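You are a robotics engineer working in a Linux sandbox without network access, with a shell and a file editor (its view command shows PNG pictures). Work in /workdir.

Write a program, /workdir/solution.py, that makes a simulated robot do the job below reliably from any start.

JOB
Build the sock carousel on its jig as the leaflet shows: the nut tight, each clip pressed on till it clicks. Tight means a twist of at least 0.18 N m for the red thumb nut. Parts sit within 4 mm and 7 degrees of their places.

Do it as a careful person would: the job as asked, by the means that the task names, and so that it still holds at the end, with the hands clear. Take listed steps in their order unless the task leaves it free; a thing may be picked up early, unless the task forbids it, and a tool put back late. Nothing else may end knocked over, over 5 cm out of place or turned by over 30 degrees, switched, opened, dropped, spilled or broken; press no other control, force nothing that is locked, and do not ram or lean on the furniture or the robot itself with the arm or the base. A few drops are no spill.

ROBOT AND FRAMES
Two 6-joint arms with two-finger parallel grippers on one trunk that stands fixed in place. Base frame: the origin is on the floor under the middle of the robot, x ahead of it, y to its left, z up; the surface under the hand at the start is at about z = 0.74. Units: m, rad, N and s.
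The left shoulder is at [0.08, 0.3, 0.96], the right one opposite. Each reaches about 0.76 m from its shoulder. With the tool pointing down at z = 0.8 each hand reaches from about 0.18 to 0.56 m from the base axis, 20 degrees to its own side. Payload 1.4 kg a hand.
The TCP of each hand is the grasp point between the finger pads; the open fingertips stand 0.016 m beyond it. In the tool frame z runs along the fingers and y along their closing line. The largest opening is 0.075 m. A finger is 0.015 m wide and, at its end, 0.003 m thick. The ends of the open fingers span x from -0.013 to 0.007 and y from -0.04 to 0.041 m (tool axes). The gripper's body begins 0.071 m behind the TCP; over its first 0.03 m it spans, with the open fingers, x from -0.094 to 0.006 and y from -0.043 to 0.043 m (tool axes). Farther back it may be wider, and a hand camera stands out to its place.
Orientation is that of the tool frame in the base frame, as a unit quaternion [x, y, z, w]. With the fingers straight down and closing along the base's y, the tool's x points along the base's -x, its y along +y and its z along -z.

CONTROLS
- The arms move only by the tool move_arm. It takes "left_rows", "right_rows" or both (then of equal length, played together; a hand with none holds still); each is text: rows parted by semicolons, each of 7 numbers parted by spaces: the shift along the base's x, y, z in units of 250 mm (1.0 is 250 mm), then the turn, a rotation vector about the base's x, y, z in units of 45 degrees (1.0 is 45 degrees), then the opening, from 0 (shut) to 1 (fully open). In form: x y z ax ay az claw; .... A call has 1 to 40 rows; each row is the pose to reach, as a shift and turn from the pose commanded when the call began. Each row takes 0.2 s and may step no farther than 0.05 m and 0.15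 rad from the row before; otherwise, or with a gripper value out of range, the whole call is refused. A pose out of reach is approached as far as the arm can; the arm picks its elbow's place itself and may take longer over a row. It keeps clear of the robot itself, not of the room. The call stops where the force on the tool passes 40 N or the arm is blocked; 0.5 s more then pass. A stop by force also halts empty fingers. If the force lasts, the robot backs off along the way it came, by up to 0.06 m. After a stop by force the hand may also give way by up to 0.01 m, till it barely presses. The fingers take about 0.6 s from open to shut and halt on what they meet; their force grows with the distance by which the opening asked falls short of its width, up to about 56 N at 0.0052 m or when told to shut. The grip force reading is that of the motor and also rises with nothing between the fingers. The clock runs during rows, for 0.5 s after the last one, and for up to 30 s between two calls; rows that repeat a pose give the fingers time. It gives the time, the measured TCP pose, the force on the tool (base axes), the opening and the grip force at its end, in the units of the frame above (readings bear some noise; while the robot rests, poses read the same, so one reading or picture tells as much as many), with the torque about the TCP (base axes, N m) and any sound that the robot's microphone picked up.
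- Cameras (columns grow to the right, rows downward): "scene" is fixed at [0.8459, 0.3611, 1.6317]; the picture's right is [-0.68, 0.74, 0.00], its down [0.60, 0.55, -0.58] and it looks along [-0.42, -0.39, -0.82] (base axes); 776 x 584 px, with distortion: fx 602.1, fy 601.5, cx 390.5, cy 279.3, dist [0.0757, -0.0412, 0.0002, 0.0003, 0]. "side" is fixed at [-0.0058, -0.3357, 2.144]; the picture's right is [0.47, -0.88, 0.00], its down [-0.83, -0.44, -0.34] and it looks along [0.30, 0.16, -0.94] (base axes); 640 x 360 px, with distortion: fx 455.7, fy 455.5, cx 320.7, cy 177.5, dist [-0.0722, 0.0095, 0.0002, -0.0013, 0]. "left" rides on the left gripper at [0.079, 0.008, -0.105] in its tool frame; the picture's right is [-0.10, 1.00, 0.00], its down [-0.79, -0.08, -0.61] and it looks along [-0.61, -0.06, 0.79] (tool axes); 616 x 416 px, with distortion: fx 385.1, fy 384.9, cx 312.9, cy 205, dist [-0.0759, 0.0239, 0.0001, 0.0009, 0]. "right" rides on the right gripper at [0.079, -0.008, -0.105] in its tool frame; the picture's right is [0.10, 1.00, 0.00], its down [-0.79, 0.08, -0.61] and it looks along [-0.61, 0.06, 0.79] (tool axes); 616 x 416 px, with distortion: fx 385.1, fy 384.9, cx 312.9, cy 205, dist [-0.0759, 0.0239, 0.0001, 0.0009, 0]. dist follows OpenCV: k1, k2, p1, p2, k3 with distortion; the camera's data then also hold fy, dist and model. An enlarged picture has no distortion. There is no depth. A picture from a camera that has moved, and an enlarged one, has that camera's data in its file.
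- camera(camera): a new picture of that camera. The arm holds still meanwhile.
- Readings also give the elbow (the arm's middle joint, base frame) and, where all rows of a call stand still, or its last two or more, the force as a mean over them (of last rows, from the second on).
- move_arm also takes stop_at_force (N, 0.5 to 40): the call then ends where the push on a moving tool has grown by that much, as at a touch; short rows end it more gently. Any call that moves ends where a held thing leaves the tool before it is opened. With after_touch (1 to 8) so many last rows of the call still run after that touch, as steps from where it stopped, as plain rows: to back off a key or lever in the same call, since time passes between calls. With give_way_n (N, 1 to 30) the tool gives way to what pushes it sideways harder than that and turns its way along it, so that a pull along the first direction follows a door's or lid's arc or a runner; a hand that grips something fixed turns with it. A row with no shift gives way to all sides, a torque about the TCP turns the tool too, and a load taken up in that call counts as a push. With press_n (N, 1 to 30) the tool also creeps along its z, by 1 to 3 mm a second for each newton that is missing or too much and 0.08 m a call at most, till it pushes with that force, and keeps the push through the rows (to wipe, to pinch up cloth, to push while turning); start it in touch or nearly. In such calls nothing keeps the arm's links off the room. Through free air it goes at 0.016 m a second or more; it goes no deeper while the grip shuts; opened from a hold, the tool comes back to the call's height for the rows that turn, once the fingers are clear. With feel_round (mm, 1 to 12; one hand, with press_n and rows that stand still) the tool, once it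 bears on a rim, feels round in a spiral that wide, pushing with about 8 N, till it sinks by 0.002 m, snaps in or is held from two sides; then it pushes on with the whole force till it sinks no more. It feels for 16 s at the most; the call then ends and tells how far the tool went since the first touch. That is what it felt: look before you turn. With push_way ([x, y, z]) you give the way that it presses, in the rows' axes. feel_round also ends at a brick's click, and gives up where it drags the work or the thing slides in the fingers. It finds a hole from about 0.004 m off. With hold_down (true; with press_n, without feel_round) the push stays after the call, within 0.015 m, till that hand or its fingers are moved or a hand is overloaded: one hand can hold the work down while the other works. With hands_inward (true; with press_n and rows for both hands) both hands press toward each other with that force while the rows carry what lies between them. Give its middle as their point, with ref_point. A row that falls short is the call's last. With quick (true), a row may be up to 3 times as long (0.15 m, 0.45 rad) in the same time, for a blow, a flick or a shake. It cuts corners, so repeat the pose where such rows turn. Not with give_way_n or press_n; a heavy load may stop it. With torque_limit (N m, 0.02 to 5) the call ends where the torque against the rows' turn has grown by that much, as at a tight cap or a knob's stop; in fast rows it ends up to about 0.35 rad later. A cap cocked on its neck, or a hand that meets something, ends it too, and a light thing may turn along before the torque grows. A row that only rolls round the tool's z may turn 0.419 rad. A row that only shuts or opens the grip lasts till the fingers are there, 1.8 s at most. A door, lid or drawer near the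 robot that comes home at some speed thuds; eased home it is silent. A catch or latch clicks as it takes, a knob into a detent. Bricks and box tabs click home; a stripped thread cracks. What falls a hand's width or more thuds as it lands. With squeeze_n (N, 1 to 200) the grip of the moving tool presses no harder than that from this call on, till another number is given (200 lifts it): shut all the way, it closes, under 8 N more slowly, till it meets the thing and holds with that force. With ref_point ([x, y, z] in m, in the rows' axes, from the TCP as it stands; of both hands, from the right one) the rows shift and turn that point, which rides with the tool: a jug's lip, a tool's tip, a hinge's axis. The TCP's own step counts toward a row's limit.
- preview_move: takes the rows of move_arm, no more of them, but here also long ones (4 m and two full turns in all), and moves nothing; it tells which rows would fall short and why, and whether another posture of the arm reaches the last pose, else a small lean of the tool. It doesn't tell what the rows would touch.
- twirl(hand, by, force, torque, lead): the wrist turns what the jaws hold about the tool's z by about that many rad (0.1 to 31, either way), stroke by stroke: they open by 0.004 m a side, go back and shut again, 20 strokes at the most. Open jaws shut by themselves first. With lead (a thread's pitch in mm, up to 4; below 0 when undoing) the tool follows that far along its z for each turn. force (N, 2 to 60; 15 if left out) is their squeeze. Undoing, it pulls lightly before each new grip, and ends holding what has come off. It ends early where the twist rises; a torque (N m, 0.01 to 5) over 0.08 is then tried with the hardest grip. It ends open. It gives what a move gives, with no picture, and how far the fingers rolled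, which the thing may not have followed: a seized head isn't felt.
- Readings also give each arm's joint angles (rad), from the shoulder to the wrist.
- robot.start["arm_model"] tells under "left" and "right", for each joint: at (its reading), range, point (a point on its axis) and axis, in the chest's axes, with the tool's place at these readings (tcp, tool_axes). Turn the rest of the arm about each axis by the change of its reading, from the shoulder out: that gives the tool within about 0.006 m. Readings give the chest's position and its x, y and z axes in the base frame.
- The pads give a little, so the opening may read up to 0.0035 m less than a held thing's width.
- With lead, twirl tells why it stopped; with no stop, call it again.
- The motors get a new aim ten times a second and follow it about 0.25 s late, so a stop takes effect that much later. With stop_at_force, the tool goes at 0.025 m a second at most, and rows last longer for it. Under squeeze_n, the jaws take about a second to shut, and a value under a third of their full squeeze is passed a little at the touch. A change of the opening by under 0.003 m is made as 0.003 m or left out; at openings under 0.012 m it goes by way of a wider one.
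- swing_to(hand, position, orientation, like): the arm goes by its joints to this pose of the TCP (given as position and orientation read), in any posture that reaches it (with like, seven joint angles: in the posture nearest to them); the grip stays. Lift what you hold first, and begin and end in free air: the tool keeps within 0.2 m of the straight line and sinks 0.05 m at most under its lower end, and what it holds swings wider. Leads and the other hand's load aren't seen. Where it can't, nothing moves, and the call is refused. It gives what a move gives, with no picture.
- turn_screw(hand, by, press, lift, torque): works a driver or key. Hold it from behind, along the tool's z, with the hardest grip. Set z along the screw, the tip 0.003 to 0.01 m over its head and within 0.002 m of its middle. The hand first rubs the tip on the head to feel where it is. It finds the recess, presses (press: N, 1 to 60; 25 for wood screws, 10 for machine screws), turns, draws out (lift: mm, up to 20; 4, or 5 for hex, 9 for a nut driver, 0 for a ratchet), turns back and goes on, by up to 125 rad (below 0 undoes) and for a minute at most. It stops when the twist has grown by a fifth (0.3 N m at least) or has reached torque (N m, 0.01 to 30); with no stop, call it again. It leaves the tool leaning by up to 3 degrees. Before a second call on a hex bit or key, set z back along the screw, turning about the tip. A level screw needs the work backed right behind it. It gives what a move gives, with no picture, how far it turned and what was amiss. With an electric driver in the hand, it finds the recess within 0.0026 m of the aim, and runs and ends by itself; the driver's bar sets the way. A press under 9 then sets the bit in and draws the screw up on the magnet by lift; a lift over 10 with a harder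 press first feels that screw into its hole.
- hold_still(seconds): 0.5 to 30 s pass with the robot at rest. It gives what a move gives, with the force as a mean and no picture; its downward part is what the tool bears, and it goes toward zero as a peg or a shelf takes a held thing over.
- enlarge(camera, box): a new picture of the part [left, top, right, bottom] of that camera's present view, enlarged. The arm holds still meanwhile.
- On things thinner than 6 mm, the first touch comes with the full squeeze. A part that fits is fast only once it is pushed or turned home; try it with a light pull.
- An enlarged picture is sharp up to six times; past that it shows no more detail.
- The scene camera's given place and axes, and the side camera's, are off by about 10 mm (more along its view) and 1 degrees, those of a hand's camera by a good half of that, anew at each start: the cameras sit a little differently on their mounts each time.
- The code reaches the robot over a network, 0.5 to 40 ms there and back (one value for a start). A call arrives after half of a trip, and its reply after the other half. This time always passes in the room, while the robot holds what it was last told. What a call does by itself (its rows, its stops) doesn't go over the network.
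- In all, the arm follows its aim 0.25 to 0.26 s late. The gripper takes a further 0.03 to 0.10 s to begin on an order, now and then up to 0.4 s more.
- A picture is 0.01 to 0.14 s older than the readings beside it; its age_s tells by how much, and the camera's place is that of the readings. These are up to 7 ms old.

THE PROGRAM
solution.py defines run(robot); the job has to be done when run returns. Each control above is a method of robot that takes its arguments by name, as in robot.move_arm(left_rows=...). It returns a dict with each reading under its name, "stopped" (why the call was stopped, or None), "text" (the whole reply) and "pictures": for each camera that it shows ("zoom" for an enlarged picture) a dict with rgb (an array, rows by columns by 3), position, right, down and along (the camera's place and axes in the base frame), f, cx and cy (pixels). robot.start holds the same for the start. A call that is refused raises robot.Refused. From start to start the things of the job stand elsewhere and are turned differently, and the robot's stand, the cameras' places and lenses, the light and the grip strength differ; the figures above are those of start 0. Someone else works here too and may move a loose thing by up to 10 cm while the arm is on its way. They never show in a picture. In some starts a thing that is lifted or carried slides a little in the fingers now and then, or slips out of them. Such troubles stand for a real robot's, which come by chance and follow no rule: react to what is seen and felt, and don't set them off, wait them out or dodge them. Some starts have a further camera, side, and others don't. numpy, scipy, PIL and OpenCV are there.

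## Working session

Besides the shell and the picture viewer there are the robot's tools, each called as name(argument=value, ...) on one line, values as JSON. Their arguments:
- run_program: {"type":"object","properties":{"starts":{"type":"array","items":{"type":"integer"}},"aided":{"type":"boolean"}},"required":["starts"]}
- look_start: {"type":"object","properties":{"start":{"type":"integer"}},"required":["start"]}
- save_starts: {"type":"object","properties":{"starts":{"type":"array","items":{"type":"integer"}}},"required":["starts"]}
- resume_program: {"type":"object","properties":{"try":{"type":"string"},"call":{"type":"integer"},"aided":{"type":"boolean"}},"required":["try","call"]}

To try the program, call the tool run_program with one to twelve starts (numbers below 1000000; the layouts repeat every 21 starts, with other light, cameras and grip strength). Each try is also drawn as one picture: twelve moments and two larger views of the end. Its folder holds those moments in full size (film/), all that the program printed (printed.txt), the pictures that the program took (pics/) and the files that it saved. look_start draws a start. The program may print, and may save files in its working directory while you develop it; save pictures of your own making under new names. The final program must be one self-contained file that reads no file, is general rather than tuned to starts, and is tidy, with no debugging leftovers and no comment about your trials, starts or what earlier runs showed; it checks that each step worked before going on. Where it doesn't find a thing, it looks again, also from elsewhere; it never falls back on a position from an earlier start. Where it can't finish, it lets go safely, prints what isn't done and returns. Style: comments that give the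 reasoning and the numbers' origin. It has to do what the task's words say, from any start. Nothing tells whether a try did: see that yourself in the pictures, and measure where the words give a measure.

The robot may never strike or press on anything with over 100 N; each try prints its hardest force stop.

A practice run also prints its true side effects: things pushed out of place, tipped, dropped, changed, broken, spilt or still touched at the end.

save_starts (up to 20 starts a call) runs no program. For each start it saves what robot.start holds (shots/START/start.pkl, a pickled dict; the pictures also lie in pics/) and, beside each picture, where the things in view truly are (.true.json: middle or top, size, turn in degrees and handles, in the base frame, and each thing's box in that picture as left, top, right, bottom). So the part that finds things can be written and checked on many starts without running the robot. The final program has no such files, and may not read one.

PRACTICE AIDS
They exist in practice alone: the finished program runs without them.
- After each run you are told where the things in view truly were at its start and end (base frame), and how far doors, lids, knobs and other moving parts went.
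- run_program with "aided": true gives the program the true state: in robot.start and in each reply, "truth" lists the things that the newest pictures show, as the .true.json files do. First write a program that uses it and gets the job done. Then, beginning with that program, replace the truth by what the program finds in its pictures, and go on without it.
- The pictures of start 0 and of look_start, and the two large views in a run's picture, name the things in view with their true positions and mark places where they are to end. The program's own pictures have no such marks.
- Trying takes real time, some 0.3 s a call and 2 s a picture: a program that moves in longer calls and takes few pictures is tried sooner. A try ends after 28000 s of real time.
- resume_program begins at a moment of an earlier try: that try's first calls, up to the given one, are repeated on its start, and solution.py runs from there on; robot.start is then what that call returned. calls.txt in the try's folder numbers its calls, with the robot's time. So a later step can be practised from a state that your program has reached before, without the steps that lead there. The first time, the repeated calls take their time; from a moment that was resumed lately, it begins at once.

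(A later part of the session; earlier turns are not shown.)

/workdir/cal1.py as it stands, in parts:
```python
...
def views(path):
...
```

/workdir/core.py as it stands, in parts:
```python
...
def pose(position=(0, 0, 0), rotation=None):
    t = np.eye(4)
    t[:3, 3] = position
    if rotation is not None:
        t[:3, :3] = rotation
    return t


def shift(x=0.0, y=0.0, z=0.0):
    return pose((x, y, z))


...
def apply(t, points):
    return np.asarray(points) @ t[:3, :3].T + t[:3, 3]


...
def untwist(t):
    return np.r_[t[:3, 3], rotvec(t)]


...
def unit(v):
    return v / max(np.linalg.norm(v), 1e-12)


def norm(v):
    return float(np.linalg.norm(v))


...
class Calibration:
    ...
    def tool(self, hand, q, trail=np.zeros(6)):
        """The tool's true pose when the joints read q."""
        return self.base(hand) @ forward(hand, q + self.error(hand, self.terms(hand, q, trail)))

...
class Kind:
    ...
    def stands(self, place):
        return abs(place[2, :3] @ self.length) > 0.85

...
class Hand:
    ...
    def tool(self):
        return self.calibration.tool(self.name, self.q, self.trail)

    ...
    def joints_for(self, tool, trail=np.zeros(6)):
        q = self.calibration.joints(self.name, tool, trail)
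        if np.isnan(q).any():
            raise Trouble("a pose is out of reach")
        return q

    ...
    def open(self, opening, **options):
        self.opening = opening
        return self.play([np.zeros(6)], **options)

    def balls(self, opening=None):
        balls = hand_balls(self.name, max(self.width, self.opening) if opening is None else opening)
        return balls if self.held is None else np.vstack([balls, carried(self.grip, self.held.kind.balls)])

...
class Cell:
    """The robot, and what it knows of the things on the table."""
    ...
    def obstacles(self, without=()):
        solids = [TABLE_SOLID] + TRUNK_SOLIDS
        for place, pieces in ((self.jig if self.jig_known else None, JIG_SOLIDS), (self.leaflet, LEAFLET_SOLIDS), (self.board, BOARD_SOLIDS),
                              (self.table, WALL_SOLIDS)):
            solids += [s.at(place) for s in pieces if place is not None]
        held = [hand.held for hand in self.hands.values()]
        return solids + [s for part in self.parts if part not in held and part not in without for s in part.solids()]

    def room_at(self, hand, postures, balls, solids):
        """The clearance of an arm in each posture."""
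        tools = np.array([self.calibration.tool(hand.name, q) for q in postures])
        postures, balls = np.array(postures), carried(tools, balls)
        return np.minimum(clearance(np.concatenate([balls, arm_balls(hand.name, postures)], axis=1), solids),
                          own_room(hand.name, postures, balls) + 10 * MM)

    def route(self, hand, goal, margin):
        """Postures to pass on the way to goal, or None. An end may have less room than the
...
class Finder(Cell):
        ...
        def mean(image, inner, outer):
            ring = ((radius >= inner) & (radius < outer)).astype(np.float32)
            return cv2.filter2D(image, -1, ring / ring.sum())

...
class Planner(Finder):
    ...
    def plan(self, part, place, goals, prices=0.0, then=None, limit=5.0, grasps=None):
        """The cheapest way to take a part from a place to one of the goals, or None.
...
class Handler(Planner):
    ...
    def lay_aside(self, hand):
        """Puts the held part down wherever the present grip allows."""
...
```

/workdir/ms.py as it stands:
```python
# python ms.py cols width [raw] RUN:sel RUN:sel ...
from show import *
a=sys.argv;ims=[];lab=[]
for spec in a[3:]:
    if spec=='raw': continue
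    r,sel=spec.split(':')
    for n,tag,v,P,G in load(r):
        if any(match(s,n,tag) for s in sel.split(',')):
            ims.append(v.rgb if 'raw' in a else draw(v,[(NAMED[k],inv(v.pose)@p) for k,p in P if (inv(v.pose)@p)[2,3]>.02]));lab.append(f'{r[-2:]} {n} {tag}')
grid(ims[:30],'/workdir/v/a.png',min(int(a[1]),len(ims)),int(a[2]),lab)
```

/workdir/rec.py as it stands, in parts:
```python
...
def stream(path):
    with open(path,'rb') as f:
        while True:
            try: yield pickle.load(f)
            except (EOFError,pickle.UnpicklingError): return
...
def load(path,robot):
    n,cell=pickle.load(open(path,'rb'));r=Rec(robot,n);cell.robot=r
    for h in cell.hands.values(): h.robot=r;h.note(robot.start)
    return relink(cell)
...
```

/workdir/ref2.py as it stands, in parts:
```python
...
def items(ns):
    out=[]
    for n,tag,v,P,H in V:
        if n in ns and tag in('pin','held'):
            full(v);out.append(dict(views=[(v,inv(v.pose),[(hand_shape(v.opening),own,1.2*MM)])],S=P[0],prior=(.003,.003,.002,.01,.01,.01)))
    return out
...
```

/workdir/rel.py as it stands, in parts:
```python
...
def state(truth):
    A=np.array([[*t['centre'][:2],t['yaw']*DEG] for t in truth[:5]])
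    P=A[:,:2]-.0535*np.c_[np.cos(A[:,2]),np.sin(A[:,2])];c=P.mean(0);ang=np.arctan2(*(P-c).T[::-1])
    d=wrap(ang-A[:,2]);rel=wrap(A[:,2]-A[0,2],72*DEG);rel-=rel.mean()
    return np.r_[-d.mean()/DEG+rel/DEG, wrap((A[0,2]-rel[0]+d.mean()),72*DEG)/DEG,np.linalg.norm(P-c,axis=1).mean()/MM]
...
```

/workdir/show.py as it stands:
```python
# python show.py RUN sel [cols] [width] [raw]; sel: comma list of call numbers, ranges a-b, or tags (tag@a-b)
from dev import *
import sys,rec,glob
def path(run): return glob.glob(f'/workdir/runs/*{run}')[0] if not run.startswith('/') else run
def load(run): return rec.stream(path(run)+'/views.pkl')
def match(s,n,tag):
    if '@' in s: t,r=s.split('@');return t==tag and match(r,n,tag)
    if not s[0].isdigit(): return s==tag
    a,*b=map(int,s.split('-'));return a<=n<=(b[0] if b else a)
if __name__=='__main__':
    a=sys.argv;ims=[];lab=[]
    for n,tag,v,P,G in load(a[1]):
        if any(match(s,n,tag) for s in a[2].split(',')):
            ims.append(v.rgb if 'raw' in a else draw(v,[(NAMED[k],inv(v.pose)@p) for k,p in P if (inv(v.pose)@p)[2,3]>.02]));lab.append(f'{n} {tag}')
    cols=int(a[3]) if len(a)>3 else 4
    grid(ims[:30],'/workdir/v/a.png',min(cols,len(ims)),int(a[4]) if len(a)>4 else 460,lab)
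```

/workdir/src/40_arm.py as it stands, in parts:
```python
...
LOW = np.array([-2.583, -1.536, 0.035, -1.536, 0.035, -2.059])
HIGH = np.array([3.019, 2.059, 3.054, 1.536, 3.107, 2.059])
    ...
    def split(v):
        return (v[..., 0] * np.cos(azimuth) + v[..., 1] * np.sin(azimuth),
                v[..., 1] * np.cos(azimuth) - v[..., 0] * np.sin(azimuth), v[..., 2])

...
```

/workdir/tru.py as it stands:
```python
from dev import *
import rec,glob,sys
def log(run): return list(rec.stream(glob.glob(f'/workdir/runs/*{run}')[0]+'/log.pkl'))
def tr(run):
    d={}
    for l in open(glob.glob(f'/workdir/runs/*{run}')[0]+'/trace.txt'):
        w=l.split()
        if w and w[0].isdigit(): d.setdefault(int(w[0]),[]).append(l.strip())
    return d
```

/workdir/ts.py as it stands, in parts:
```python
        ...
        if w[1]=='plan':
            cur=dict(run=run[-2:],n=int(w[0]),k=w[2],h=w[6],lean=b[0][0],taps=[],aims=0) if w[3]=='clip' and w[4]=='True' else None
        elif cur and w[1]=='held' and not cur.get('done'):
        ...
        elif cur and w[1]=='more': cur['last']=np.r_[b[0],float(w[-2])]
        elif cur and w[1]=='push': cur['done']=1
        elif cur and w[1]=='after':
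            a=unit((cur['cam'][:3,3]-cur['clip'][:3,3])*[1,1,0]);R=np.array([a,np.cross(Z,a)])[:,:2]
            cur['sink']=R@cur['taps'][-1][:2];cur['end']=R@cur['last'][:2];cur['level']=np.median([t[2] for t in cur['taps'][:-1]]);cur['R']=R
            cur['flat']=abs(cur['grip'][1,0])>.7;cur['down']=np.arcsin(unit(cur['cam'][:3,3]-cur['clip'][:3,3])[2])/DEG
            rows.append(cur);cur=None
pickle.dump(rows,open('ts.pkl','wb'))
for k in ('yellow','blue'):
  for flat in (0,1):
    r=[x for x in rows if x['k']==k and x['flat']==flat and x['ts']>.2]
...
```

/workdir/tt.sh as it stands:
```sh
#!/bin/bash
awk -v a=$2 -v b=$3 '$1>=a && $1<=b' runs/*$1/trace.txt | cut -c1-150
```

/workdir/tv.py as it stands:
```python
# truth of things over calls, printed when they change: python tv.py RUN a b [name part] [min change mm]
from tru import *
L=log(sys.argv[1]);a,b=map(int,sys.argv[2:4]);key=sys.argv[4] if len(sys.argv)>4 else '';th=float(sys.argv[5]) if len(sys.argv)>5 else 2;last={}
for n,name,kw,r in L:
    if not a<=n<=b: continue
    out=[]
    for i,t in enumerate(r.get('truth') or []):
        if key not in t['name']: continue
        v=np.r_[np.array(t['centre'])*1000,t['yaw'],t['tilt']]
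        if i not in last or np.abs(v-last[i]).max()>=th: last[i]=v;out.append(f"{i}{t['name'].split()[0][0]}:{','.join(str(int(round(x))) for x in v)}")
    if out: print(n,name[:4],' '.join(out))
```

View /workdir/v/a.png

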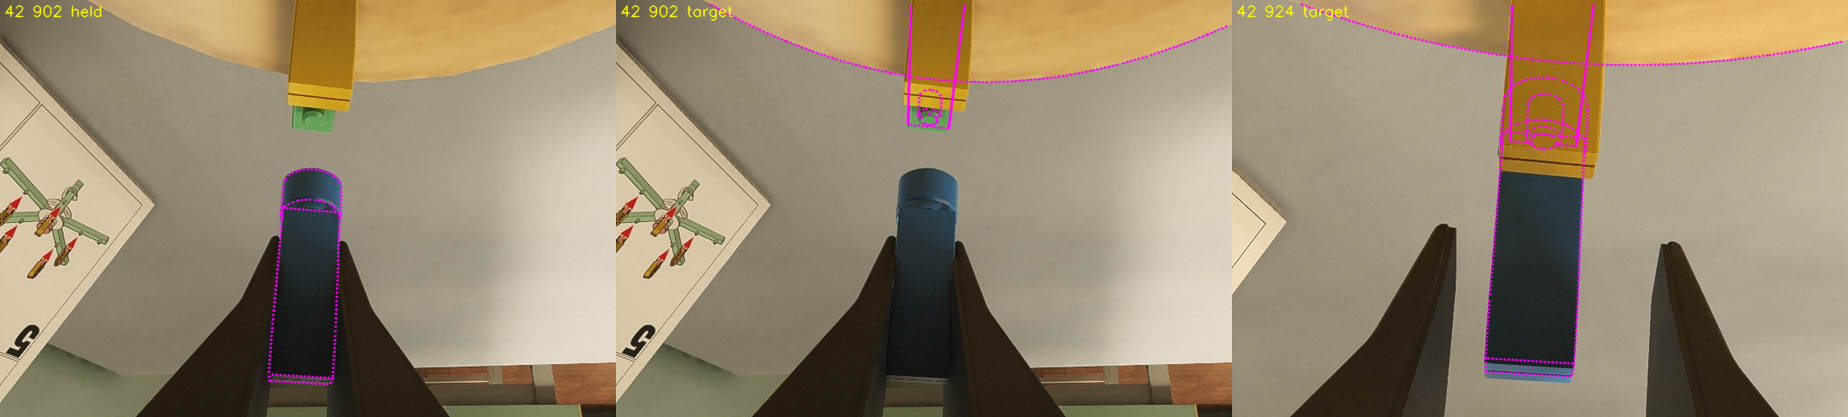

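```bash
cd /workdir; ./tt.sh 029_start39 920 1040 | grep -v " tap \| push " | cut -c1-170; OMP_NUM_THREADS=1 python tv.py 029_start39 700 1100 "blue" 25 | cut -c1-200 | tail -30; grep -n "  ! " runs/029_start39/trace.txt | grep -v "snap" | cut -c1-200
```

```text
923 target 0.52 269 [-0.9  0.2  0.4  0.2  0.6 -0.3] [-0.7  0.9 -2.6]
923 after 1.0 0.883
923 step fit 1 x blue clip sim 1361 wall 2884 cpu 187
924   ! None pop
926 seen [0, 0, 0, 0, 1]
927 pin [79. 32. 39. 15.] 1.0 1.0 [ 180.1 -132.2  747.9] -3.275
927 TROUBLE no blue clip can be reached
927 step fit 1 x blue clip sim 1373 wall 2932 cpu 214
931 seen [0, 0, 0, 0, 1]
932 pin [77. 23. 39. 13.] 1.0 1.0 [ 180.7 -132.8  747.9] -3.295
932 shove right True [ 205.  -151.6  775.1] [ 218.2 -174.4  775.1] [-0.2  0.7 -0.7] [ 180.7 -132.8  747.9]
940   ! stopped in row 6 (right hand): the force on the tool passed its limit at 40 N (the readings are from after the stop); the commanded pose is no
941 shoved [-6.4 21.8 17.4] [-1.2  1.1  3. ]
945 seen [0, 0, 0, 0, 1]
946 pin [54. 18. 31. 11.] 0.867 1.0 [ 176.5 -127.2  747.6] -4.327
950 seen [0, 0, 0, 0, 1]
951 pin [71. 29. 41. 18.] 1.0 1.0 [ 177.3 -128.   747.7] -3.48
951 TROUBLE no blue clip can be reached
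951 step fit 1 x blue clip sim 1474 wall 3134 cpu 270
953 seen [0, 0, 0, 0, 2]
954 pin [64. 30. 34. 11.] 1.0 1.0 [ 175.1 -128.3  746.4] -2.881
954 TROUBLE no blue clip can be reached
954 step fit 1 x blue clip sim 1505 wall 3203 cpu 298
954 plan blue clip False 0.328 left [36. 15.  0.] [ 0.   9.  46.4] 0.036 [181.3 104.4 747.9] [380.  332.  748.5]
957 seen [0, 0, 0, 0, 1]
960 seen [0, 0, 0, 0, 2]
961 pin [73. 25. 44. 19.] 1.0 1.0 [ 175.3 -128.3  747.9] -3.145
961 TROUBLE no blue clip can be reached
961 step fit 1 x blue clip sim 1553 wall 3315 cpu 346
961 plan blue clip False 0.268 right [  6. -15.   0.] [-9.8  0.  14.7] 0.036 [ 284.8 -137.2  827.8] [ 315.8 -574.   748.8]
964 seen [0, 0, 0, 0, 2]
964 plan blue clip False 0.111 right [30.  0.  0.] [-10.7  -0.   45.2] 0.031 [ 290.4 -165.8  829.1] [ 464.8 -149.7  820. ]
967 seen [0, 0, 0, 0, 2]
968 pin [74. 37. 39. 41.] 1.0 1.0 [ 290.2 -164.5  836.6] 18.303
970 seen [0, 0, 0, 0, 2]
971 pin [65. 34. 36. 22.] 1.0 0.983 [ 291.9 -164.2  836.8] 18.082
971 TROUBLE no blue clip can be reached
971 step fit 1 x blue clip sim 1614 wall 3437 cpu 376
971 plan blue clip False 0.682 right [12.  0.  0.] [-10.4   0.   30.5] 0.027 [ 291.9 -164.2  836.8] [ 474.  -495.8  748.8]
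973 seen [0, 0, 0, 0, 2]
974 pin [73. 37. 41. 39.] 1.0 1.0 [ 291.3 -164.9  837.1] 19.04
977 take [ 0.  -1.1 -0.3 -1.5 -5.   7.1] 0.014 56.5 [-0.1 -0.9  2.9]
980 held 0.65 0.65 [ 0.8 -0.3 -1.   0.3 -2.4  0.6] 14.3 0.018
983 set [ 1.1 -1.   2.4 -0.   0.  -0. ] 5.856 [ 0.8 -0.6  2.4]
986 plan blue clip False 0.111 right [30.  0.  0.] [-10.7   0.   45.2] 0.031 [ 460.  -520.   747.3] [ 464.8 -149.7  820. ]
989 seen [0, 0, 0, 0, 2]
990 pin [85. 34. 42. 25.] 1.0 0.981 [ 459.1 -519.7  749. ] -3.409
994 take [-0.8 -0.2 -0.6 -1.1  6.7  3.1] 0.014 57.2 [-1.6  0.4  2. ]
998 held 0.22 0.22 [-0.2  0.3  0.2 -0.1 -0.3  0.3] 13.9 0.08
1000 set [ 2.8  2.3  1.   0.3 -1.3  0.2] 4.479 [-0.1 -0.3  2.3]
1003 plan blue clip True 0.029 right [-12.   0.   0.] [-1.6  0.  37.9] 0.031 [ 464.8 -149.7  848. ] [ 488.1 -103.9  831.2]
1005 seen [0, 0, 0, 0, 2]
1006 pin [60. 23.] 1.0 0.995 [ 468.  -146.   847.3] 57.295
1009 take [-0.5 -1.   0.  -0.   4.  -5.4] 0.014 57.0 [ 0.7 -0.2  2. ]
1014 held 0.64 0.64 [ 0.3  0.1 -0.1 -0.3 -0.9 -0.3] 13.9 0.08
1014 target 0.64 105 [-0.4 -1.8 -0.1 -0.8  0.3 -0.9] [-0.5  1.5 -2.9]
1026   ! None snap
1030 target 0.59 260 [-0.2 -0.3  0.1  0.4  0.2 -0.2] [-1.4  1.8 -3.8]
1030 after 1.0 1.0
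700 move 12b:347,-368,760,-139,93 13b:180,-132,748,160,93 14b:358,-269,748,-62,93 15b:441,-450,760,-173,93
703 move 14b:355,-268,782,-36,92
704 move 14b:268,37,768,65,92
721 move 14b:429,-52,1012,97,7
722 move 14b:434,-48,869,96,0
739 move 14b:401,-217,901,106,1
743 move 14b:403,-218,868,107,1
752 move 14b:401,-212,901,107,1
755 move 14b:400,-214,866,107,1
758 move 14b:399,-214,902,108,1
761 move 14b:398,-218,868,107,1
783 move 12b:346,-370,796,-127,92
784 move 12b:309,-200,870,-87,1
800 move 12b:266,-23,896,-39,0
804 move 12b:270,-20,868,-38,1
821 move 15b:446,-448,760,-147,93
822 move 15b:444,-447,794,-143,93
823 move 15b:312,-203,865,-88,2
837 move 15b:260,-165,893,32,0
840 move 15b:264,-161,868,34,1
142:344   ! stopped in row 15 (right hand): the torque grew by the amount asked; the commanded pose is now the measured one None
314:622   ! stopped in row 7 (right hand): the force on the tool changed by as much as was asked; the commanded pose now lies on the row's line, as far along as the tool got None
492:924   ! None pop
500:940   ! stopped in row 6 (right hand): the force on the tool passed its limit at 40 N (the readings are from after the stop); the commanded pose is now the measured one None
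```

View /workdir/runs/029_start39/film.png

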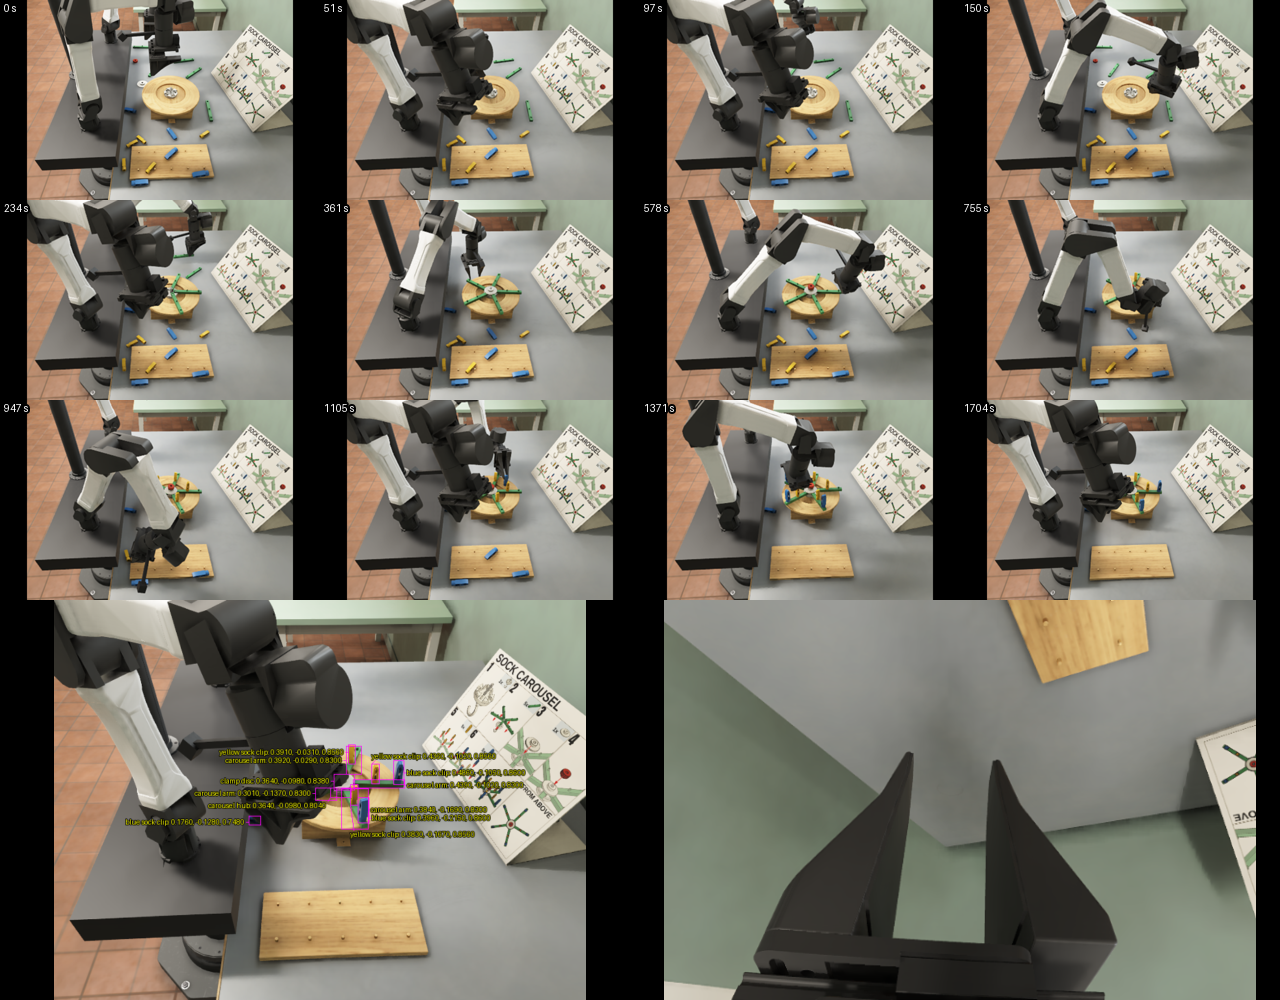

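```bash
cd /workdir; OMP_NUM_THREADS=1 python - <<'E'
from tru import *
L={x[0]:x for x in log('029_start39')}
for n in range(933,943):
    x=L[n];r=x[3]
    print(n,x[1],{k:(v.split(';')[-1][:60]+f' ({v.count(";")+1})' if isinstance(v,str) else v) for k,v in x[2].items()},np.array(r['right_position'])*1000 if 'right_position' in r else '',r.get('right_wrist_force'),np.round(r.get('right_joint angles'),2),r.get('time'))
    print('      ',[ (t['centre'],t['yaw']) for t in r['truth'] if 'blue' in t['name'] and t['centre'][0]<.22])
print(L[940][3]['text'][:900])
print(LOW,HIGH)
E
cat src/40_arm.py | head -90
```

```text
933 move_arm {'left_rows': ' 0.628882 2.005980 0.454790 -0.688442 -0.070160 3.268284 0.0 (20)'} [ 251.8 -430.2 1051.5] [0.3, 0.4, -0.5] [-0.6  -0.25  0.    1.75  1.31  1.57  0.01] 1436.5
       [([0.18, -0.132, 0.748], 160.0)]
934 move_arm {'left_rows': ' -0.438324 0.393006 0.046871 -0.204311 -0.194498 1.282193 0. (10)'} [ 251.8 -430.3 1051.5] [0.6, 0.1, -0.3] [-0.6  -0.25  0.    1.75  1.31  1.57  0.01] 1439.0
       [([0.18, -0.132, 0.748], 160.0)]
935 move_arm {'right_rows': ' -0.146060 1.008963 -0.978585 1.198625 0.876917 -0.705856 0. (12)'} [ 226.7 -181.   811.7] [2.4, -2.8, 4.8] [-0.13  0.48  0.    2.51  0.54  0.82  0.96] 1441.9
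       [([0.18, -0.132, 0.748], 160.0)]
936 move_arm {'right_rows': ' -0.071151 0.092425 -0.100459 -0.010244 0.045259 0.017347 0. (2)'} [ 211.6 -147.6  806.8] [2.2, -1.8, 10.0] [-0.01  0.55  0.    2.58  0.35  0.68  1.08] 1442.8
       [([0.18, -0.132, 0.748], 160.0)]
937 move_arm {'right_rows': '-0.008414 -0.046111 -0.083205 -0.148629 -0.010797 0.030521 0 (1)'} [ 211.5 -146.3  804. ] [1.7, 3.5, 18.4] [0.   0.56 0.   2.59 0.33 0.69 1.11] 1443.5
       [([0.18, -0.132, 0.748], 160.0)]
938 move_arm {'right_rows': ' -0.021534 -0.015688 -0.106063 -0.136335 -0.021692 0.045199  (4)'} [ 202.1 -132.9  792. ] [1.4, 8.9, 20.9] [0.08 0.6  0.   2.61 0.2  0.68 1.16] 1445.0
       [([0.178, -0.131, 0.748], 159.0)]
939 move_arm {'right_rows': ' 0.016329 -0.072846 -0.057149 -0.137594 0.003552 -0.021475 0 (3)'} [ 204.5 -134.7  791.5] [0.4, 10.0, 24.2] [0.07 0.61 0.   2.6  0.22 0.68 1.17] 1446.2
       [([0.178, -0.131, 0.748], 159.0)]
940 move_arm {'right_rows': ' 0.000000 0.000000 -0.080802 0.000000 0.000000 0.000000 0.00 (7)'} [ 203.8 -129.4  802.3] [0.1, 0.0, 0.3] [0.06 0.67 0.   2.59 0.22 0.56 1.13] 1447.8
       [([0.178, -0.131, 0.748], 159.0)]
941 move_arm {'right_rows': ' 0.053202 -0.090814 -0.001072 -0.003219 -0.000850 -0.000942  (4)', 'stop_at_force': 12} [ 214.4 -152.3  795.8] [-1.2, 1.1, 3.0] [-0.05  0.7   0.    2.51  0.4   0.64  0.98] 1449.3
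       [([0.176, -0.128, 0.748], 160.0)]
942 move_arm {'right_rows': ' 0.037928 -0.126482 0.091351 0.002502 -0.001748 -0.002458 0. (2)'} [ 227.2 -187.8  809.2] [-0.2, 1.5, -2.1] [-0.2   0.66  0.    2.41  0.66  0.75  0.79] 1450.2
       [([0.176, -0.128, 0.748], 160.0)]
time: 1447.8
left_position: [0.2516, 0.4343, 1.0542]
left_orientation: [-0.291, 0.942, 0.049, 0.162]
left_wrist_force: [0.8, -0.5, -0.2]
left_torque: [0.01, 0.0, -0.01]
left_grip_width: 0.0
left_gripper_force: 44.1
left_joint angles: [-0.614, -0.246, 0.0, 1.737, 1.309, 1.564, -0.014]
left_elbow: [0.0239, 0.2751, 1.216]
right_position: [0.2038, -0.1294, 0.8023]
right_orientation: [0.51, 0.7, 0.313, -0.391]
right_wrist_force: [0.1, 0.0, 0.3]
right_torque: [0.11, 0.04, -0.02]
right_grip_width: 0.0139
right_gripper_force: 56.9
right_joint angles: [0.058, 0.668, 0.0, 2.59, 0.225, 0.559, 1.127]
right_elbow: [0.2429, -0.289, 1.167]
right joints allow a turn about the tool's z of: [0.524, -1.047]
chest position: [-0.0002, 0.0001, 0.9601]
chest axes: [[1.0, 0.0, 0.0], [0.0, 1.0, 0.0], [0.0, 0.0, 1.0]]
stops so far: 1, the hardest at 40 N
stopped in row 6 (right hand): the force on the tool passed
[-2.583 -1.536  0.035 -1.536  0.035 -2.059] [3.019 2.059 3.054 1.536 3.107 2.059]


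# ---------------------------------------------------------------- the arms and their calibration

SIDE = {"left": 1, "right": -1}
# Joint ranges, link lengths and offsets are those of robot.start["arm_model"].
LOW = np.array([-2.583, -1.536, 0.035, -1.536, 0.035, -2.059])
HIGH = np.array([3.019, 2.059, 3.054, 1.536, 3.107, 2.059])
UPRIGHT = np.array([0, 0, 1, 1, 1, 0]) * np.pi / 2
UPPER_ARM, FOREARM, FOREARM_KINK = 0.264, np.hypot(0.245, 0.06), np.arctan2(0.06, 0.245)
WRIST, TOOL_LENGTH, TOOL_OFFSET = 0.074, 0.1663, 0.044
DOWN = np.diag([-1.0, 1.0, -1.0])
# A hand's camera in its tool frame, as the pictures' data give it.
MOUNT = {"left": twist(np.array([78.75, 7.95, -105.1, -495.8, -547.0, 1602.3]) * MM),
         "right": twist(np.array([79.4, -8.1, -104.8, -534.2, -484.0, 1415.9]) * MM)}


def arm_base(hand):
    return np.array([0.06, 0.3 * SIDE[hand], 0.96])


def chain(hand, q):
    """The tool's pose, and a point on each joint's axis and that axis, at joint angles q."""
    s = SIDE[hand]
    out = np.array([np.cos(q[0]), -s * np.sin(q[0]), 0])
    side = np.array([-out[1], out[0], 0])

    def lean(angle):
        return np.sin(angle) * out + np.cos(angle) * Z

    pitch = q[1] + q[2] + q[3]
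    ahead, wrist_axis = lean(pitch), lean(pitch - np.pi / 2)
    shoulder = arm_base(hand) + 0.02 * out
    elbow = shoulder + UPPER_ARM * lean(q[1])
    knuckle = elbow + FOREARM * lean(q[1] + q[2] - FOREARM_KINK)
    wrist = knuckle + WRIST * ahead
    swing, roll = s * (q[4] - np.pi / 2), -s * q[5]
    z = np.cos(swing) * ahead + np.sin(swing) * side
    across = np.cos(swing) * side - np.sin(swing) * ahead
    x = -np.cos(roll) * wrist_axis + np.sin(roll) * across
    y = np.sin(roll) * wrist_axis + np.cos(roll) * across
    tool = pose(wrist + TOOL_LENGTH * z + TOOL_OFFSET * x, np.array([x, y, z]).T)
    return (tool, np.array([arm_base(hand), shoulder, elbow, knuckle, wrist, wrist]),
            np.array([-s * Z, side, side, side, s * wrist_axis, -s * z]))


def forward(hand, q):
    return chain(hand, q)[0]


def inverse(hand, tool):
    """The joint angles for a tool pose, or for many, elbow up; NaN where the arm is too short."""
    s = SIDE[hand]
    x, z = tool[..., :3, 0], tool[..., :3, 2]
    wrist = tool[..., :3, 3] - TOOL_LENGTH * z - TOOL_OFFSET * x - arm_base(hand)
    azimuth = np.arctan2(wrist[..., 1], wrist[..., 0])

    def split(v):
        return (v[..., 0] * np.cos(azimuth) + v[..., 1] * np.sin(azimuth),
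                v[..., 1] * np.cos(azimuth) - v[..., 0] * np.sin(azimuth), v[..., 2])

    (x_out, x_side, x_up), (z_out, z_side, z_up), (out, _, up) = split(x), split(z), split(wrist)
    pitch = np.arctan2(z_out, z_up) % (2 * np.pi)
    sin, cos = np.sin(pitch), np.cos(pitch)
    r, h = out - 0.02 - WRIST * sin, up - WRIST * cos
    d = np.hypot(r, h)
    d = np.where((d > 0.05) & (d < UPPER_ARM + FOREARM), d, np.nan)
    shoulder = np.arctan2(r, h) - np.arccos((UPPER_ARM ** 2 + d * d - FOREARM ** 2) / (2 * UPPER_ARM * d))
    elbow = np.arccos((d * d - UPPER_ARM ** 2 - FOREARM ** 2) / (2 * UPPER_ARM * FOREARM)) + FOREARM_KINK
    swing = np.arcsin(np.clip(z_side, -1, 1))
    roll = np.arctan2(np.cos(swing) * x_side - np.sin(swing) * (sin * x_out + cos * x_up), cos * x_out - sin * x_up)
    return np.stack([-s * azimuth, shoulder, elbow, pitch - shoulder - elbow, np.pi / 2 + s * swing, -s * roll], -1)


def jacobian(hand, q, point=None):
    """How a point that rides on the tool shifts, and the tool turns, for each joint."""
    tool, points, axes = chain(hand, q)
    return np.vstack([np.cross(axes, (tool[:3, 3] if point is None else point) - points).T, axes.T])


def gravity(hand, q):
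    """The joints' torques from the arm's own weight, with masses guessed from its size."""
    tool, points, axes = chain(hand, q)
    centres = np.array([points[0], *((points[1:4] + points[2:5]) / 2), points[5], apply(tool, [-0.044, 0, -0.09])])
    masses = np.triu(np.tile([0, 1.4, 1.0, 0.45, 0.4, 0.7], (6, 1)))
    lever = masses @ centres - masses.sum(axis=1)[:, None] * points
    return 9.81 * (lever[:, 0] * axes[:, 1] - lever[:, 1] * axes[:, 0])


def cross_matrix(v):
```

```bash
cd /workdir; cat > pz.py <<'E'
# pin_down's middle against the truth at that call, in the camera's level frame
from tru import *
rows=[]
for run in sys.argv[1:]:
    L={x[0]:x[3].get('truth') for x in log(run)}
    for n,tag,v,P,G in rec.stream(glob.glob(f'/workdir/runs/*{run}')[0]+'/views.pkl'):
        if tag!='pin' or not L.get(n): continue
        name,p=P[0];k=next(k for k in KINDS if k.name==name);m=apply(p,k.middle)
        t=min(L[n],key=lambda t:norm(t['centre']-m));e=(m-t['centre'])/MM
        if norm(e)>15: continue
        a=unit((v.pose[:3,3]-m)*[1,1,0]);ray=unit(v.pose[:3,3]-m)
        st='lies' if not k.stands(p) else 'stands-face' if abs(p[:3,0]@a)>.7 else 'stands-side'
        rows.append((name,st,e@a,e@np.cross(Z,a),e[2],np.arcsin(ray[2])/DEG,run[-2:],m[0],m[1]))
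import collections
g=collections.defaultdict(list)
for r in rows: g[r[:2]].append(r[2:6])
for k in sorted(g): a=np.array(g[k]);print(k,len(a),'median',np.median(a,0).round(1),'sd',a.std(0).round(1))
pickle.dump(rows,open('pz.pkl','wb'))
E
OMP_NUM_THREADS=1 python pz.py 029_start{33,34,35,36,37,38,39,40,42,44,45,52}; OMP_NUM_THREADS=1 python - <<'E'
from tru import *
c=rec.state('runs/029_start37/trouble757.pkl');Cell.trace=lambda *a:None
h=c.hands['right'];print(untwist(h.grip)/([MM]*3+[DEG]*3),h.width,h.q,h.tool[:3,3])
def fake(plan):
    print('set_down at',plan.goal[:3,3],plan.goal[:3,2]);t=shift(z=20*MM)@plan.goal@inv(h.grip)
    q=h.joints_for(t);print(q,c.route(h,q,12*MM) is not None,c.route(h,q,2*MM) is not None, c.room_at(h,[h.q,q],h.balls(),c.obstacles()))
c.set_down=fake
c.lay_aside(h)
L={x[0]:x for x in log('029_start37')}
for n in (754,755,757,758): print(n,L[n][2],L[n][3]['text'][-300:])
E
```

```text
('arm', 'lies') 72 median [-0.  -0.2  0.3 54.5] sd [ 1.6  1.5  1.7 19. ]
('blue clip', 'lies') 91 median [-0.3 -0.1 -0.1 73. ] sd [ 3.   2.   2.5 18.5]
('blue clip', 'stands-face') 34 median [-1.6  0.  -0.8 37.1] sd [ 1.2  1.6  1.  16. ]
('blue clip', 'stands-side') 33 median [ 1.3 -0.1  3.5 50.6] sd [ 1.5  1.7  1.2 15.7]
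('clamp disc', 'lies') 14 median [ 1.1 -0.2  1.7 64.8] sd [ 1.4  1.6  1.5 15.3]
('thumb nut', 'lies') 16 median [-0.6  0.4  0.2 57.6] sd [ 1.1  1.2  0.7 14. ]
('yellow clip', 'lies') 121 median [ 0.4 -0.2  2.7 76.3] sd [ 1.9  1.4  1.8 15.1]
('yellow clip', 'stands-face') 29 median [ 0.2  0.4  0.8 57.2] sd [ 1.9  1.1  1.1 10.6]
('yellow clip', 'stands-side') 32 median [ 1.1 -0.8  2.6 58.9] sd [1.6 1.3 1.4 8.4]
[ -43.292    0.441    7.602 -124.884    0.889 -129.395] 0.0139 [-0.344  0.997  1.735  1.525  0.397  0.419] [ 0.375 -0.241  0.888]Traceback (most recent call last):
  File "<stdin>", line 8, in <module>
  File "/workdir/core.py", line 2308, in lay_aside
    raise Trouble("there is no place for the " + part.kind.name)
core.Trouble: there is no place for the blue clip
```

```bash
cd /workdir; sed -e "s/if w\[3\]=='clip' and w\[4\]=='True' else None/if 'True' in w[3:5] and w[3] not in('clip','nut') else None/" -e "s/h=w\[6\]/h='left' if 'left' in w else 'right'/" -e "s/elif cur and w\[1\]=='after'/elif cur and w[1] in('arm','step') and cur['taps']/" -e "s/for k in ('yellow','blue')/for k in ('arm','clamp')/" -e "s/for flat in (0,1)/for flat in (0,)/" -e "s/cur\['flat'\]=abs(cur\['grip'\]\[1,0\])>.7/cur['flat']=0/" -e "s/elif cur and w\[1\]=='push'/elif cur and w[1]=='TROUBLE': cur=None\n        elif cur and w[1]=='push'/" ts.py > ts2.py;  OMP_NUM_THREADS=1 python ts2.py 029_start{33,34,35,36,37,38,39,40,42,44,45,52} 2>&1 | tail -3; python - <<'E'
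import pickle,numpy as np
R=pickle.load(open('/workdir/ts.pkl','rb'))
print('arm taps',np.bincount([len(x['taps'])+8*(x['aims']-1) for x in R if x['k']=='arm']))
for x in R:
    if x['k']=='clamp' or x['aims']>1: print(x['run'],x['k'],x['hn'],x['h'][0],'lean',x['lean'],'down',round(x['down']),'aims',x['aims'],'taps',len(x['taps']),'sink',x['sink'].round(1),'level',round(x['level'],1),x['hs'],x['ts'])
E
./tt.sh 029_start36 215 300 | grep -A70 "plan clamp" | head -60
```

```text
  ret = ret.dtype.type(ret / rcount)
arm pads on sides 60 mean [-0.29 -0.05 -0.28 -0.08  0.52] sd [1.08 0.92 1.05 0.86 1.28] aims [55  5] corr level/a 0.38
clamp pads on sides 12 mean [ 1.01  0.23  0.86  0.52 -0.48] sd [0.88 0.89 0.67 0.87 0.71] aims [12] corr level/a -0.93
arm taps [ 0 32  8  5  3  2  1  4  0  3  2]
33 clamp 210 l lean -18.0 down 41 aims 1 taps 1 sink [ 1.1 -0. ] level nan 0.38 0.5
34 clamp 236 r lean 0.0 down 56 aims 1 taps 1 sink [2.  0.8] level nan 0.44 0.46
35 clamp 245 l lean 12.0 down 69 aims 1 taps 1 sink [-1.  -1.2] level nan 0.41 0.56
36 arm 194 l lean 0.0 down 55 aims 2 taps 2 sink [-0.8  0.9] level 0.1 0.67 0.69
36 clamp 302 l lean 0.0 down 59 aims 1 taps 6 sink [ 0.8 -0.1] level -0.6 0.35 0.5
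37 arm 177 r lean -24.0 down 31 aims 2 taps 2 sink [-0.8  0.3] level 1.1 0.64 0.73
37 clamp 221 r lean 0.0 down 55 aims 1 taps 1 sink [0.6 0.9] level nan 0.45 0.52
38 arm 99 l lean 24.0 down 83 aims 2 taps 1 sink [0.8 0.2] level nan 0.68 0.81
38 clamp 210 l lean 18.0 down 73 aims 1 taps 1 sink [1.7 0.6] level nan 0.55 0.66
39 arm 162 l lean -12.0 down 44 aims 2 taps 1 sink [-0.4 -0. ] level nan 0.73 0.87
39 clamp 212 r lean 0.0 down 58 aims 1 taps 6 sink [0.3 1.3] level 0.4 0.39 0.47
40 clamp 222 l lean 0.0 down 58 aims 1 taps 1 sink [ 0.8 -1.2] level nan 0.45 0.48
42 arm 198 r lean -6.0 down 54 aims 2 taps 1 sink [ 0.6 -0.6] level nan 0.75 0.87
42 clamp 222 l lean -36.0 down 23 aims 1 taps 5 sink [2.7 1.9] level -1.3 0.52 0.43
44 clamp 216 l lean 0.0 down 59 aims 1 taps 1 sink [ 0.8 -0.3] level nan 0.47 0.46
45 clamp 258 l lean 6.0 down 64 aims 1 taps 1 sink [ 0.7 -0.3] level nan 0.45 0.49
52 clamp 203 l lean 6.0 down 62 aims 1 taps 1 sink [1.5 0.4] level nan 0.49 0.49
291 plan clamp disc True 0.0 left [0. 0. 0.] [ 0.4  0.2 21. ] 0.042 [500. 400. 746.] [467.   99.2 832. ]
293 seen [0, 1, 1, 5, 5]
294 pin [41.] 1.0 1.0 [502.3 402.2 745.4] -0.316
298 take [ 0.9  1.3  2.6  1.5 -4.3  2.1] 0.024 53.2 [6.7 0.6 0. ]
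```

```bash
cd /workdir; ./tt.sh 029_start36 195 312 | cut -c1-130 | awk 'NR<28 || !/ tap | more /' | head -70; OMP_NUM_THREADS=1 python ms.py 3 616 029_start36:held@225-245,target@225-245,held@302; OMP_NUM_THREADS=1 python tv.py 029_start36 220 305 disc 1 | head -14
```

```text
195 tap [0. 0.] [ 1.3 -0.5] 0.06 1.6
196 tap [-0.2  0. ] [ 1.1 -0.4] -1.036 0.5
197 more [ 1.2 -0.2] -7.13 1.2
198 more [ 1.  -0.6] -9.167 2.5
203 target 0.69 166 [-0.5  0.1  0.2  0.   0.   0. ] [0.9 0.5 0.3]
203 arm 0.455 0.983 [-1.4  0.6 -0.6]
206 target 0.76 187 [0.4 0.4 0.1 0.  0.  0. ] [0.9 0.5 0.3]
206 arm 0.349 0.993 [ 0.7  1.2 -0.4]
209 target 0.83 163 [ 0.8  2.  -0.4  0.   0.   0. ] [0.9 0.5 0.3]
209 arm 0.403 0.999 [0.2 0.1 0.5]
209 arm 0.491 0.99 [-1.1  0.5  0. ]
211 target 0.81 171 [-1.  -1.2 -0.6  0.   0.   0. ] [0.9 0.5 0.3]
211 arm 0.385 0.983 [-1.3 -0.7 -0. ]
211 step fit 1 x clamp disc sim 314 wall 640 cpu 28
211 plan clamp disc True 0.633 left [-42.   0.   0.] [-6.1 -1.6 21.2] 0.042 [692.7 435.  743.6] [465.6  99.7 832. ]
213 seen [0, 1, 1, 5, 5]
214 pin [42.] 1.0 0.99 [693.7 433.  742.9] -0.345
218 take [-1.4 -1.   1.5 -2.4  3.1  1.2] 0.025 52.9 [ 0.1  0.5 -0.4]
223 held 0.38 0.38 [-0.5  0.2  0.1 -0.2  0.8  0.1] 24.8 0.0
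223 target 0.33 616 [-1.   0.7  0.   0.5 -0.5 -0.3] [0.9 0.5 0.3]
224 tap [0. 0.] [ 2.7 -0.6] -0.23 0.2
225 more [ 5.7 -2.2] -0.763 2.3
226 tap [0.8 0.2] [ 4.5 -1.2] -0.766 1.0
227 more [ 7.1 -1.8] -0.612 2.3
228 tap [0.8 0.2] [4.4 0.5] -1.037 2.4
229 tap [0.8 0.2] [2.4 2.2] -0.987 2.1
230 tap [0.8 0.2] [2.  2.3] -0.967 2.1
237 held 0.4 0.4 [-0.1  0.   0.3 -0.2  0.6 -0.1] 24.8 0.0
237 target 0.29 646 [-1.4  0.1  0.   0.1  0.3  0.2] [ 1.4  0.  -0. ]
256 held 0.38 0.38 [-0.  -0.1  0.2 -0.1  1.5  0.2] 24.8 0.0
256 target 0.31 655 [-1.8  0.5 -0.1  0.6 -0.2 -0. ] [1.5 0.3 0.2]
273 held 0.48 0.48 [-0.1  0.1  0.2  0.   0.5 -0.3] 24.8 0.0
273 target 0.33 624 [-1.7  0.1  0.4  0.1 -0.1 -0.2] [2.1 0.1 0.1]
283 TROUBLE the clamp disc doesn't go on
283 step fit 1 x clamp disc sim 396 wall 859 cpu 30
285 held 0.42 0.42 [-0.2  0.   0.2 -0.1  0.5 -0.2] 24.8 0.0
289 set [ 1.4  1.7 -2.   0.1 -0.7  0. ] 3.196 [-1.1 -1.6  1.9]
291 plan clamp disc True 0.0 left [0. 0. 0.] [ 0.4  0.2 21. ] 0.042 [500. 400. 746.] [467.   99.2 832. ]
293 seen [0, 1, 1, 5, 5]
294 pin [41.] 1.0 1.0 [502.3 402.2 745.4] -0.316
298 take [ 0.9  1.3  2.6  1.5 -4.3  2.1] 0.024 53.2 [6.7 0.6 0. ]
302 held 0.15 0.35 [-2.2  0.1 -1.1 -0.1 -0.3 -0.4] 23.3 0.0
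302 target 0.5 410 [-0.3 -0.8  0.1 -0.7 -0.  -0. ] [ 2.3  0.1 -0. ]
220 move 5c:470,104,880,-165,0
221 move 5c:469,101,876,-165,1
222 move 5c:470,102,868,-165,1
224 move 5c:471,101,858,-165,1
225 move 5c:474,100,858,-165,2
226 move 5c:472,101,858,-165,1
227 move 5c:475,100,858,-165,2
228 move 5c:472,103,858,-165,2
229 move 5c:471,104,858,-165,2
230 move 5c:470,104,858,-165,2
231 move 5c:469,105,858,-165,1
232 move 5c:469,102,858,-165,1
233 move 5c:470,101,858,-165,1
234 move 5c:463,107,864,-165,1
```

View /workdir/v/a.png

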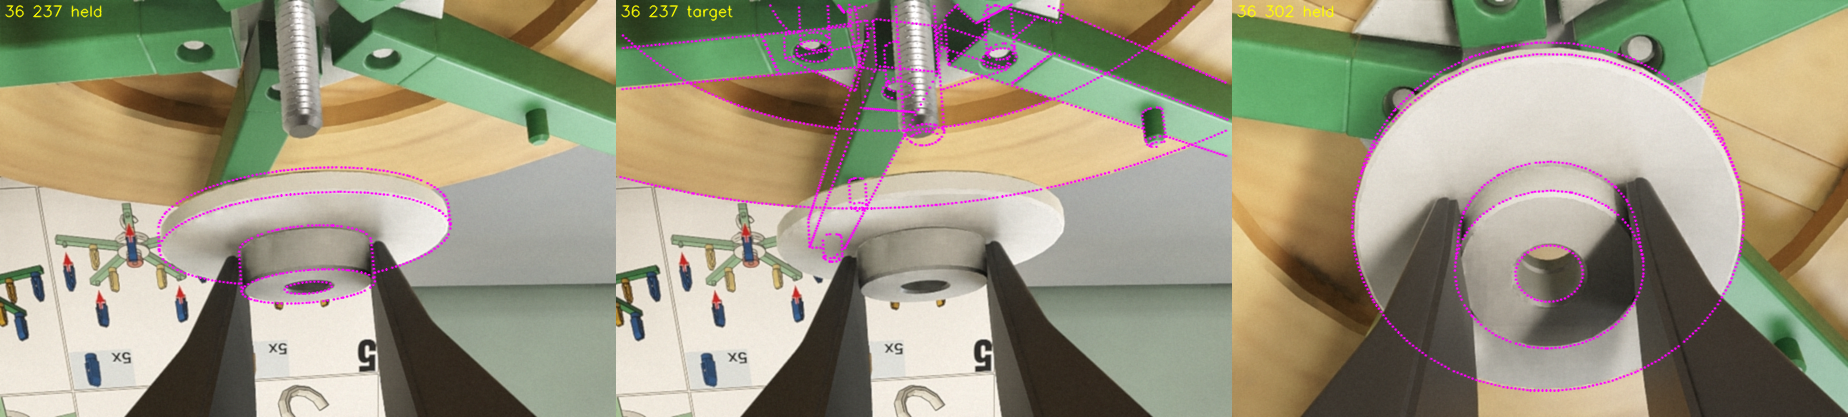

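```bash
cd /workdir; cat > tg.py <<'E'
import sys,re,glob,numpy as np
seqs=[]
for f in glob.glob(f'/workdir/runs/{sys.argv[1]}_*/trace.txt'):
    cur=[];lean=0
    for l in open(f):
        w=l.split()
        if len(w)<2 or not w[0].isdigit(): continue
        b=[np.array(x.split(),float) for x in re.findall(r'\[([-\d. e]*?)\]',l)]
        if w[1]=='plan': lean=b[0][0];far=b[3][0]
        if w[1]=='held': cur=[];seqs.append((lean,far,cur))
        if w[1]=='tap': cur.append([b[0],b[1],float(w[-2]),0])
        if w[1]=='more': cur[-1][3]=1
for name,sel in (('near',lambda l,f:f<440),('mid',lambda l,f:440<=f<510),('far',lambda l,f:f>=510)):
  print(name)
  for k in range(0,7):
    P=[(s[k][1]-s[k][0],s[k+1][1]-s[k+1][0],s[k+1][0]-s[k][0]) for l,f,s in seqs if sel(l,f) and len(s)>k+1 and abs(s[k+1][2]-s[k][2])<1.5]
    if len(P)<6: continue
    P=np.array(P);A=np.c_[P[:,0].ravel(),P[:,2].ravel()];c=np.linalg.lstsq(A,P[:,1].ravel(),rcond=None)[0]
    print('  tap',k,len(P),'err mean',P[:,0].mean(0).round(1),'rms',np.sqrt((P[:,0]**2).sum(1).mean()).round(2),'next rms',np.sqrt((P[:,1]**2).sum(1).mean()).round(2),'carry',c.round(2))
E
python tg.py 029
```

```text
near
  tap 0 82 err mean [-0.2  0.1] rms 2.51 next rms 2.41 carry [ 0.45 -0.34]
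  tap 1 65 err mean [ 0.1 -0. ] rms 2.51 next rms 2.12 carry [0.71 0.44]
  tap 2 56 err mean [-0.2 -0.2] rms 2.19 next rms 1.93 carry [ 0.68 -0.09]
  tap 3 48 err mean [-0.3 -0.2] rms 2.0 next rms 1.58 carry [ 0.47 -0.  ]
  tap 4 39 err mean [-0.1 -0. ] rms 1.6 next rms 1.31 carry [0.51 0.32]
  tap 5 30 err mean [-0.3 -0. ] rms 1.35 next rms 1.32 carry [ 0.59 -0.75]
  tap 6 28 err mean [-0.   0.1] rms 1.25 next rms 1.22 carry [ 0.41 -0.73]
mid
  tap 0 57 err mean [ 0.2 -0. ] rms 2.48 next rms 2.58 carry [ 0.66 -0.31]
  tap 1 52 err mean [0.8 0.2] rms 2.63 next rms 2.35 carry [ 0.74 -0.6 ]
  tap 2 46 err mean [0.5 0.2] rms 2.44 next rms 2.06 carry [0.69 0.  ]
  tap 3 38 err mean [0.4 0.3] rms 2.03 next rms 1.69 carry [ 0.62 -0.63]
  tap 4 29 err mean [0.5 0.2] rms 1.7 next rms 1.56 carry [ 0.71 -0.09]
  tap 5 24 err mean [0.3 0.2] rms 1.68 next rms 1.43 carry [ 0.63 -0.41]
  tap 6 22 err mean [0.3 0.1] rms 1.44 next rms 1.23 carry [ 0.4  -0.44]
far
  tap 0 23 err mean [ 1.3 -0.3] rms 3.25 next rms 3.74 carry [ 0.7  -0.53]
  tap 1 22 err mean [1.8 0.5] rms 3.77 next rms 2.64 carry [0.59 0.63]
  tap 2 19 err mean [1.  0.2] rms 2.7 next rms 1.99 carry [ 0.6  -1.19]
  tap 3 16 err mean [0.3 0.2] rms 2.0 next rms 1.96 carry [ 0.77 -0.58]
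  tap 4 13 err mean [ 0.5 -0. ] rms 1.84 next rms 1.61 carry [ 0.65 -0.38]
  tap 5 12 err mean [ 0.3 -0.1] rms 1.69 next rms 2.02 carry [0.86 2.08]
  tap 6 9 err mean [ 0.2 -0.3] rms 1.82 next rms 1.49 carry [0.64 1.39]
```

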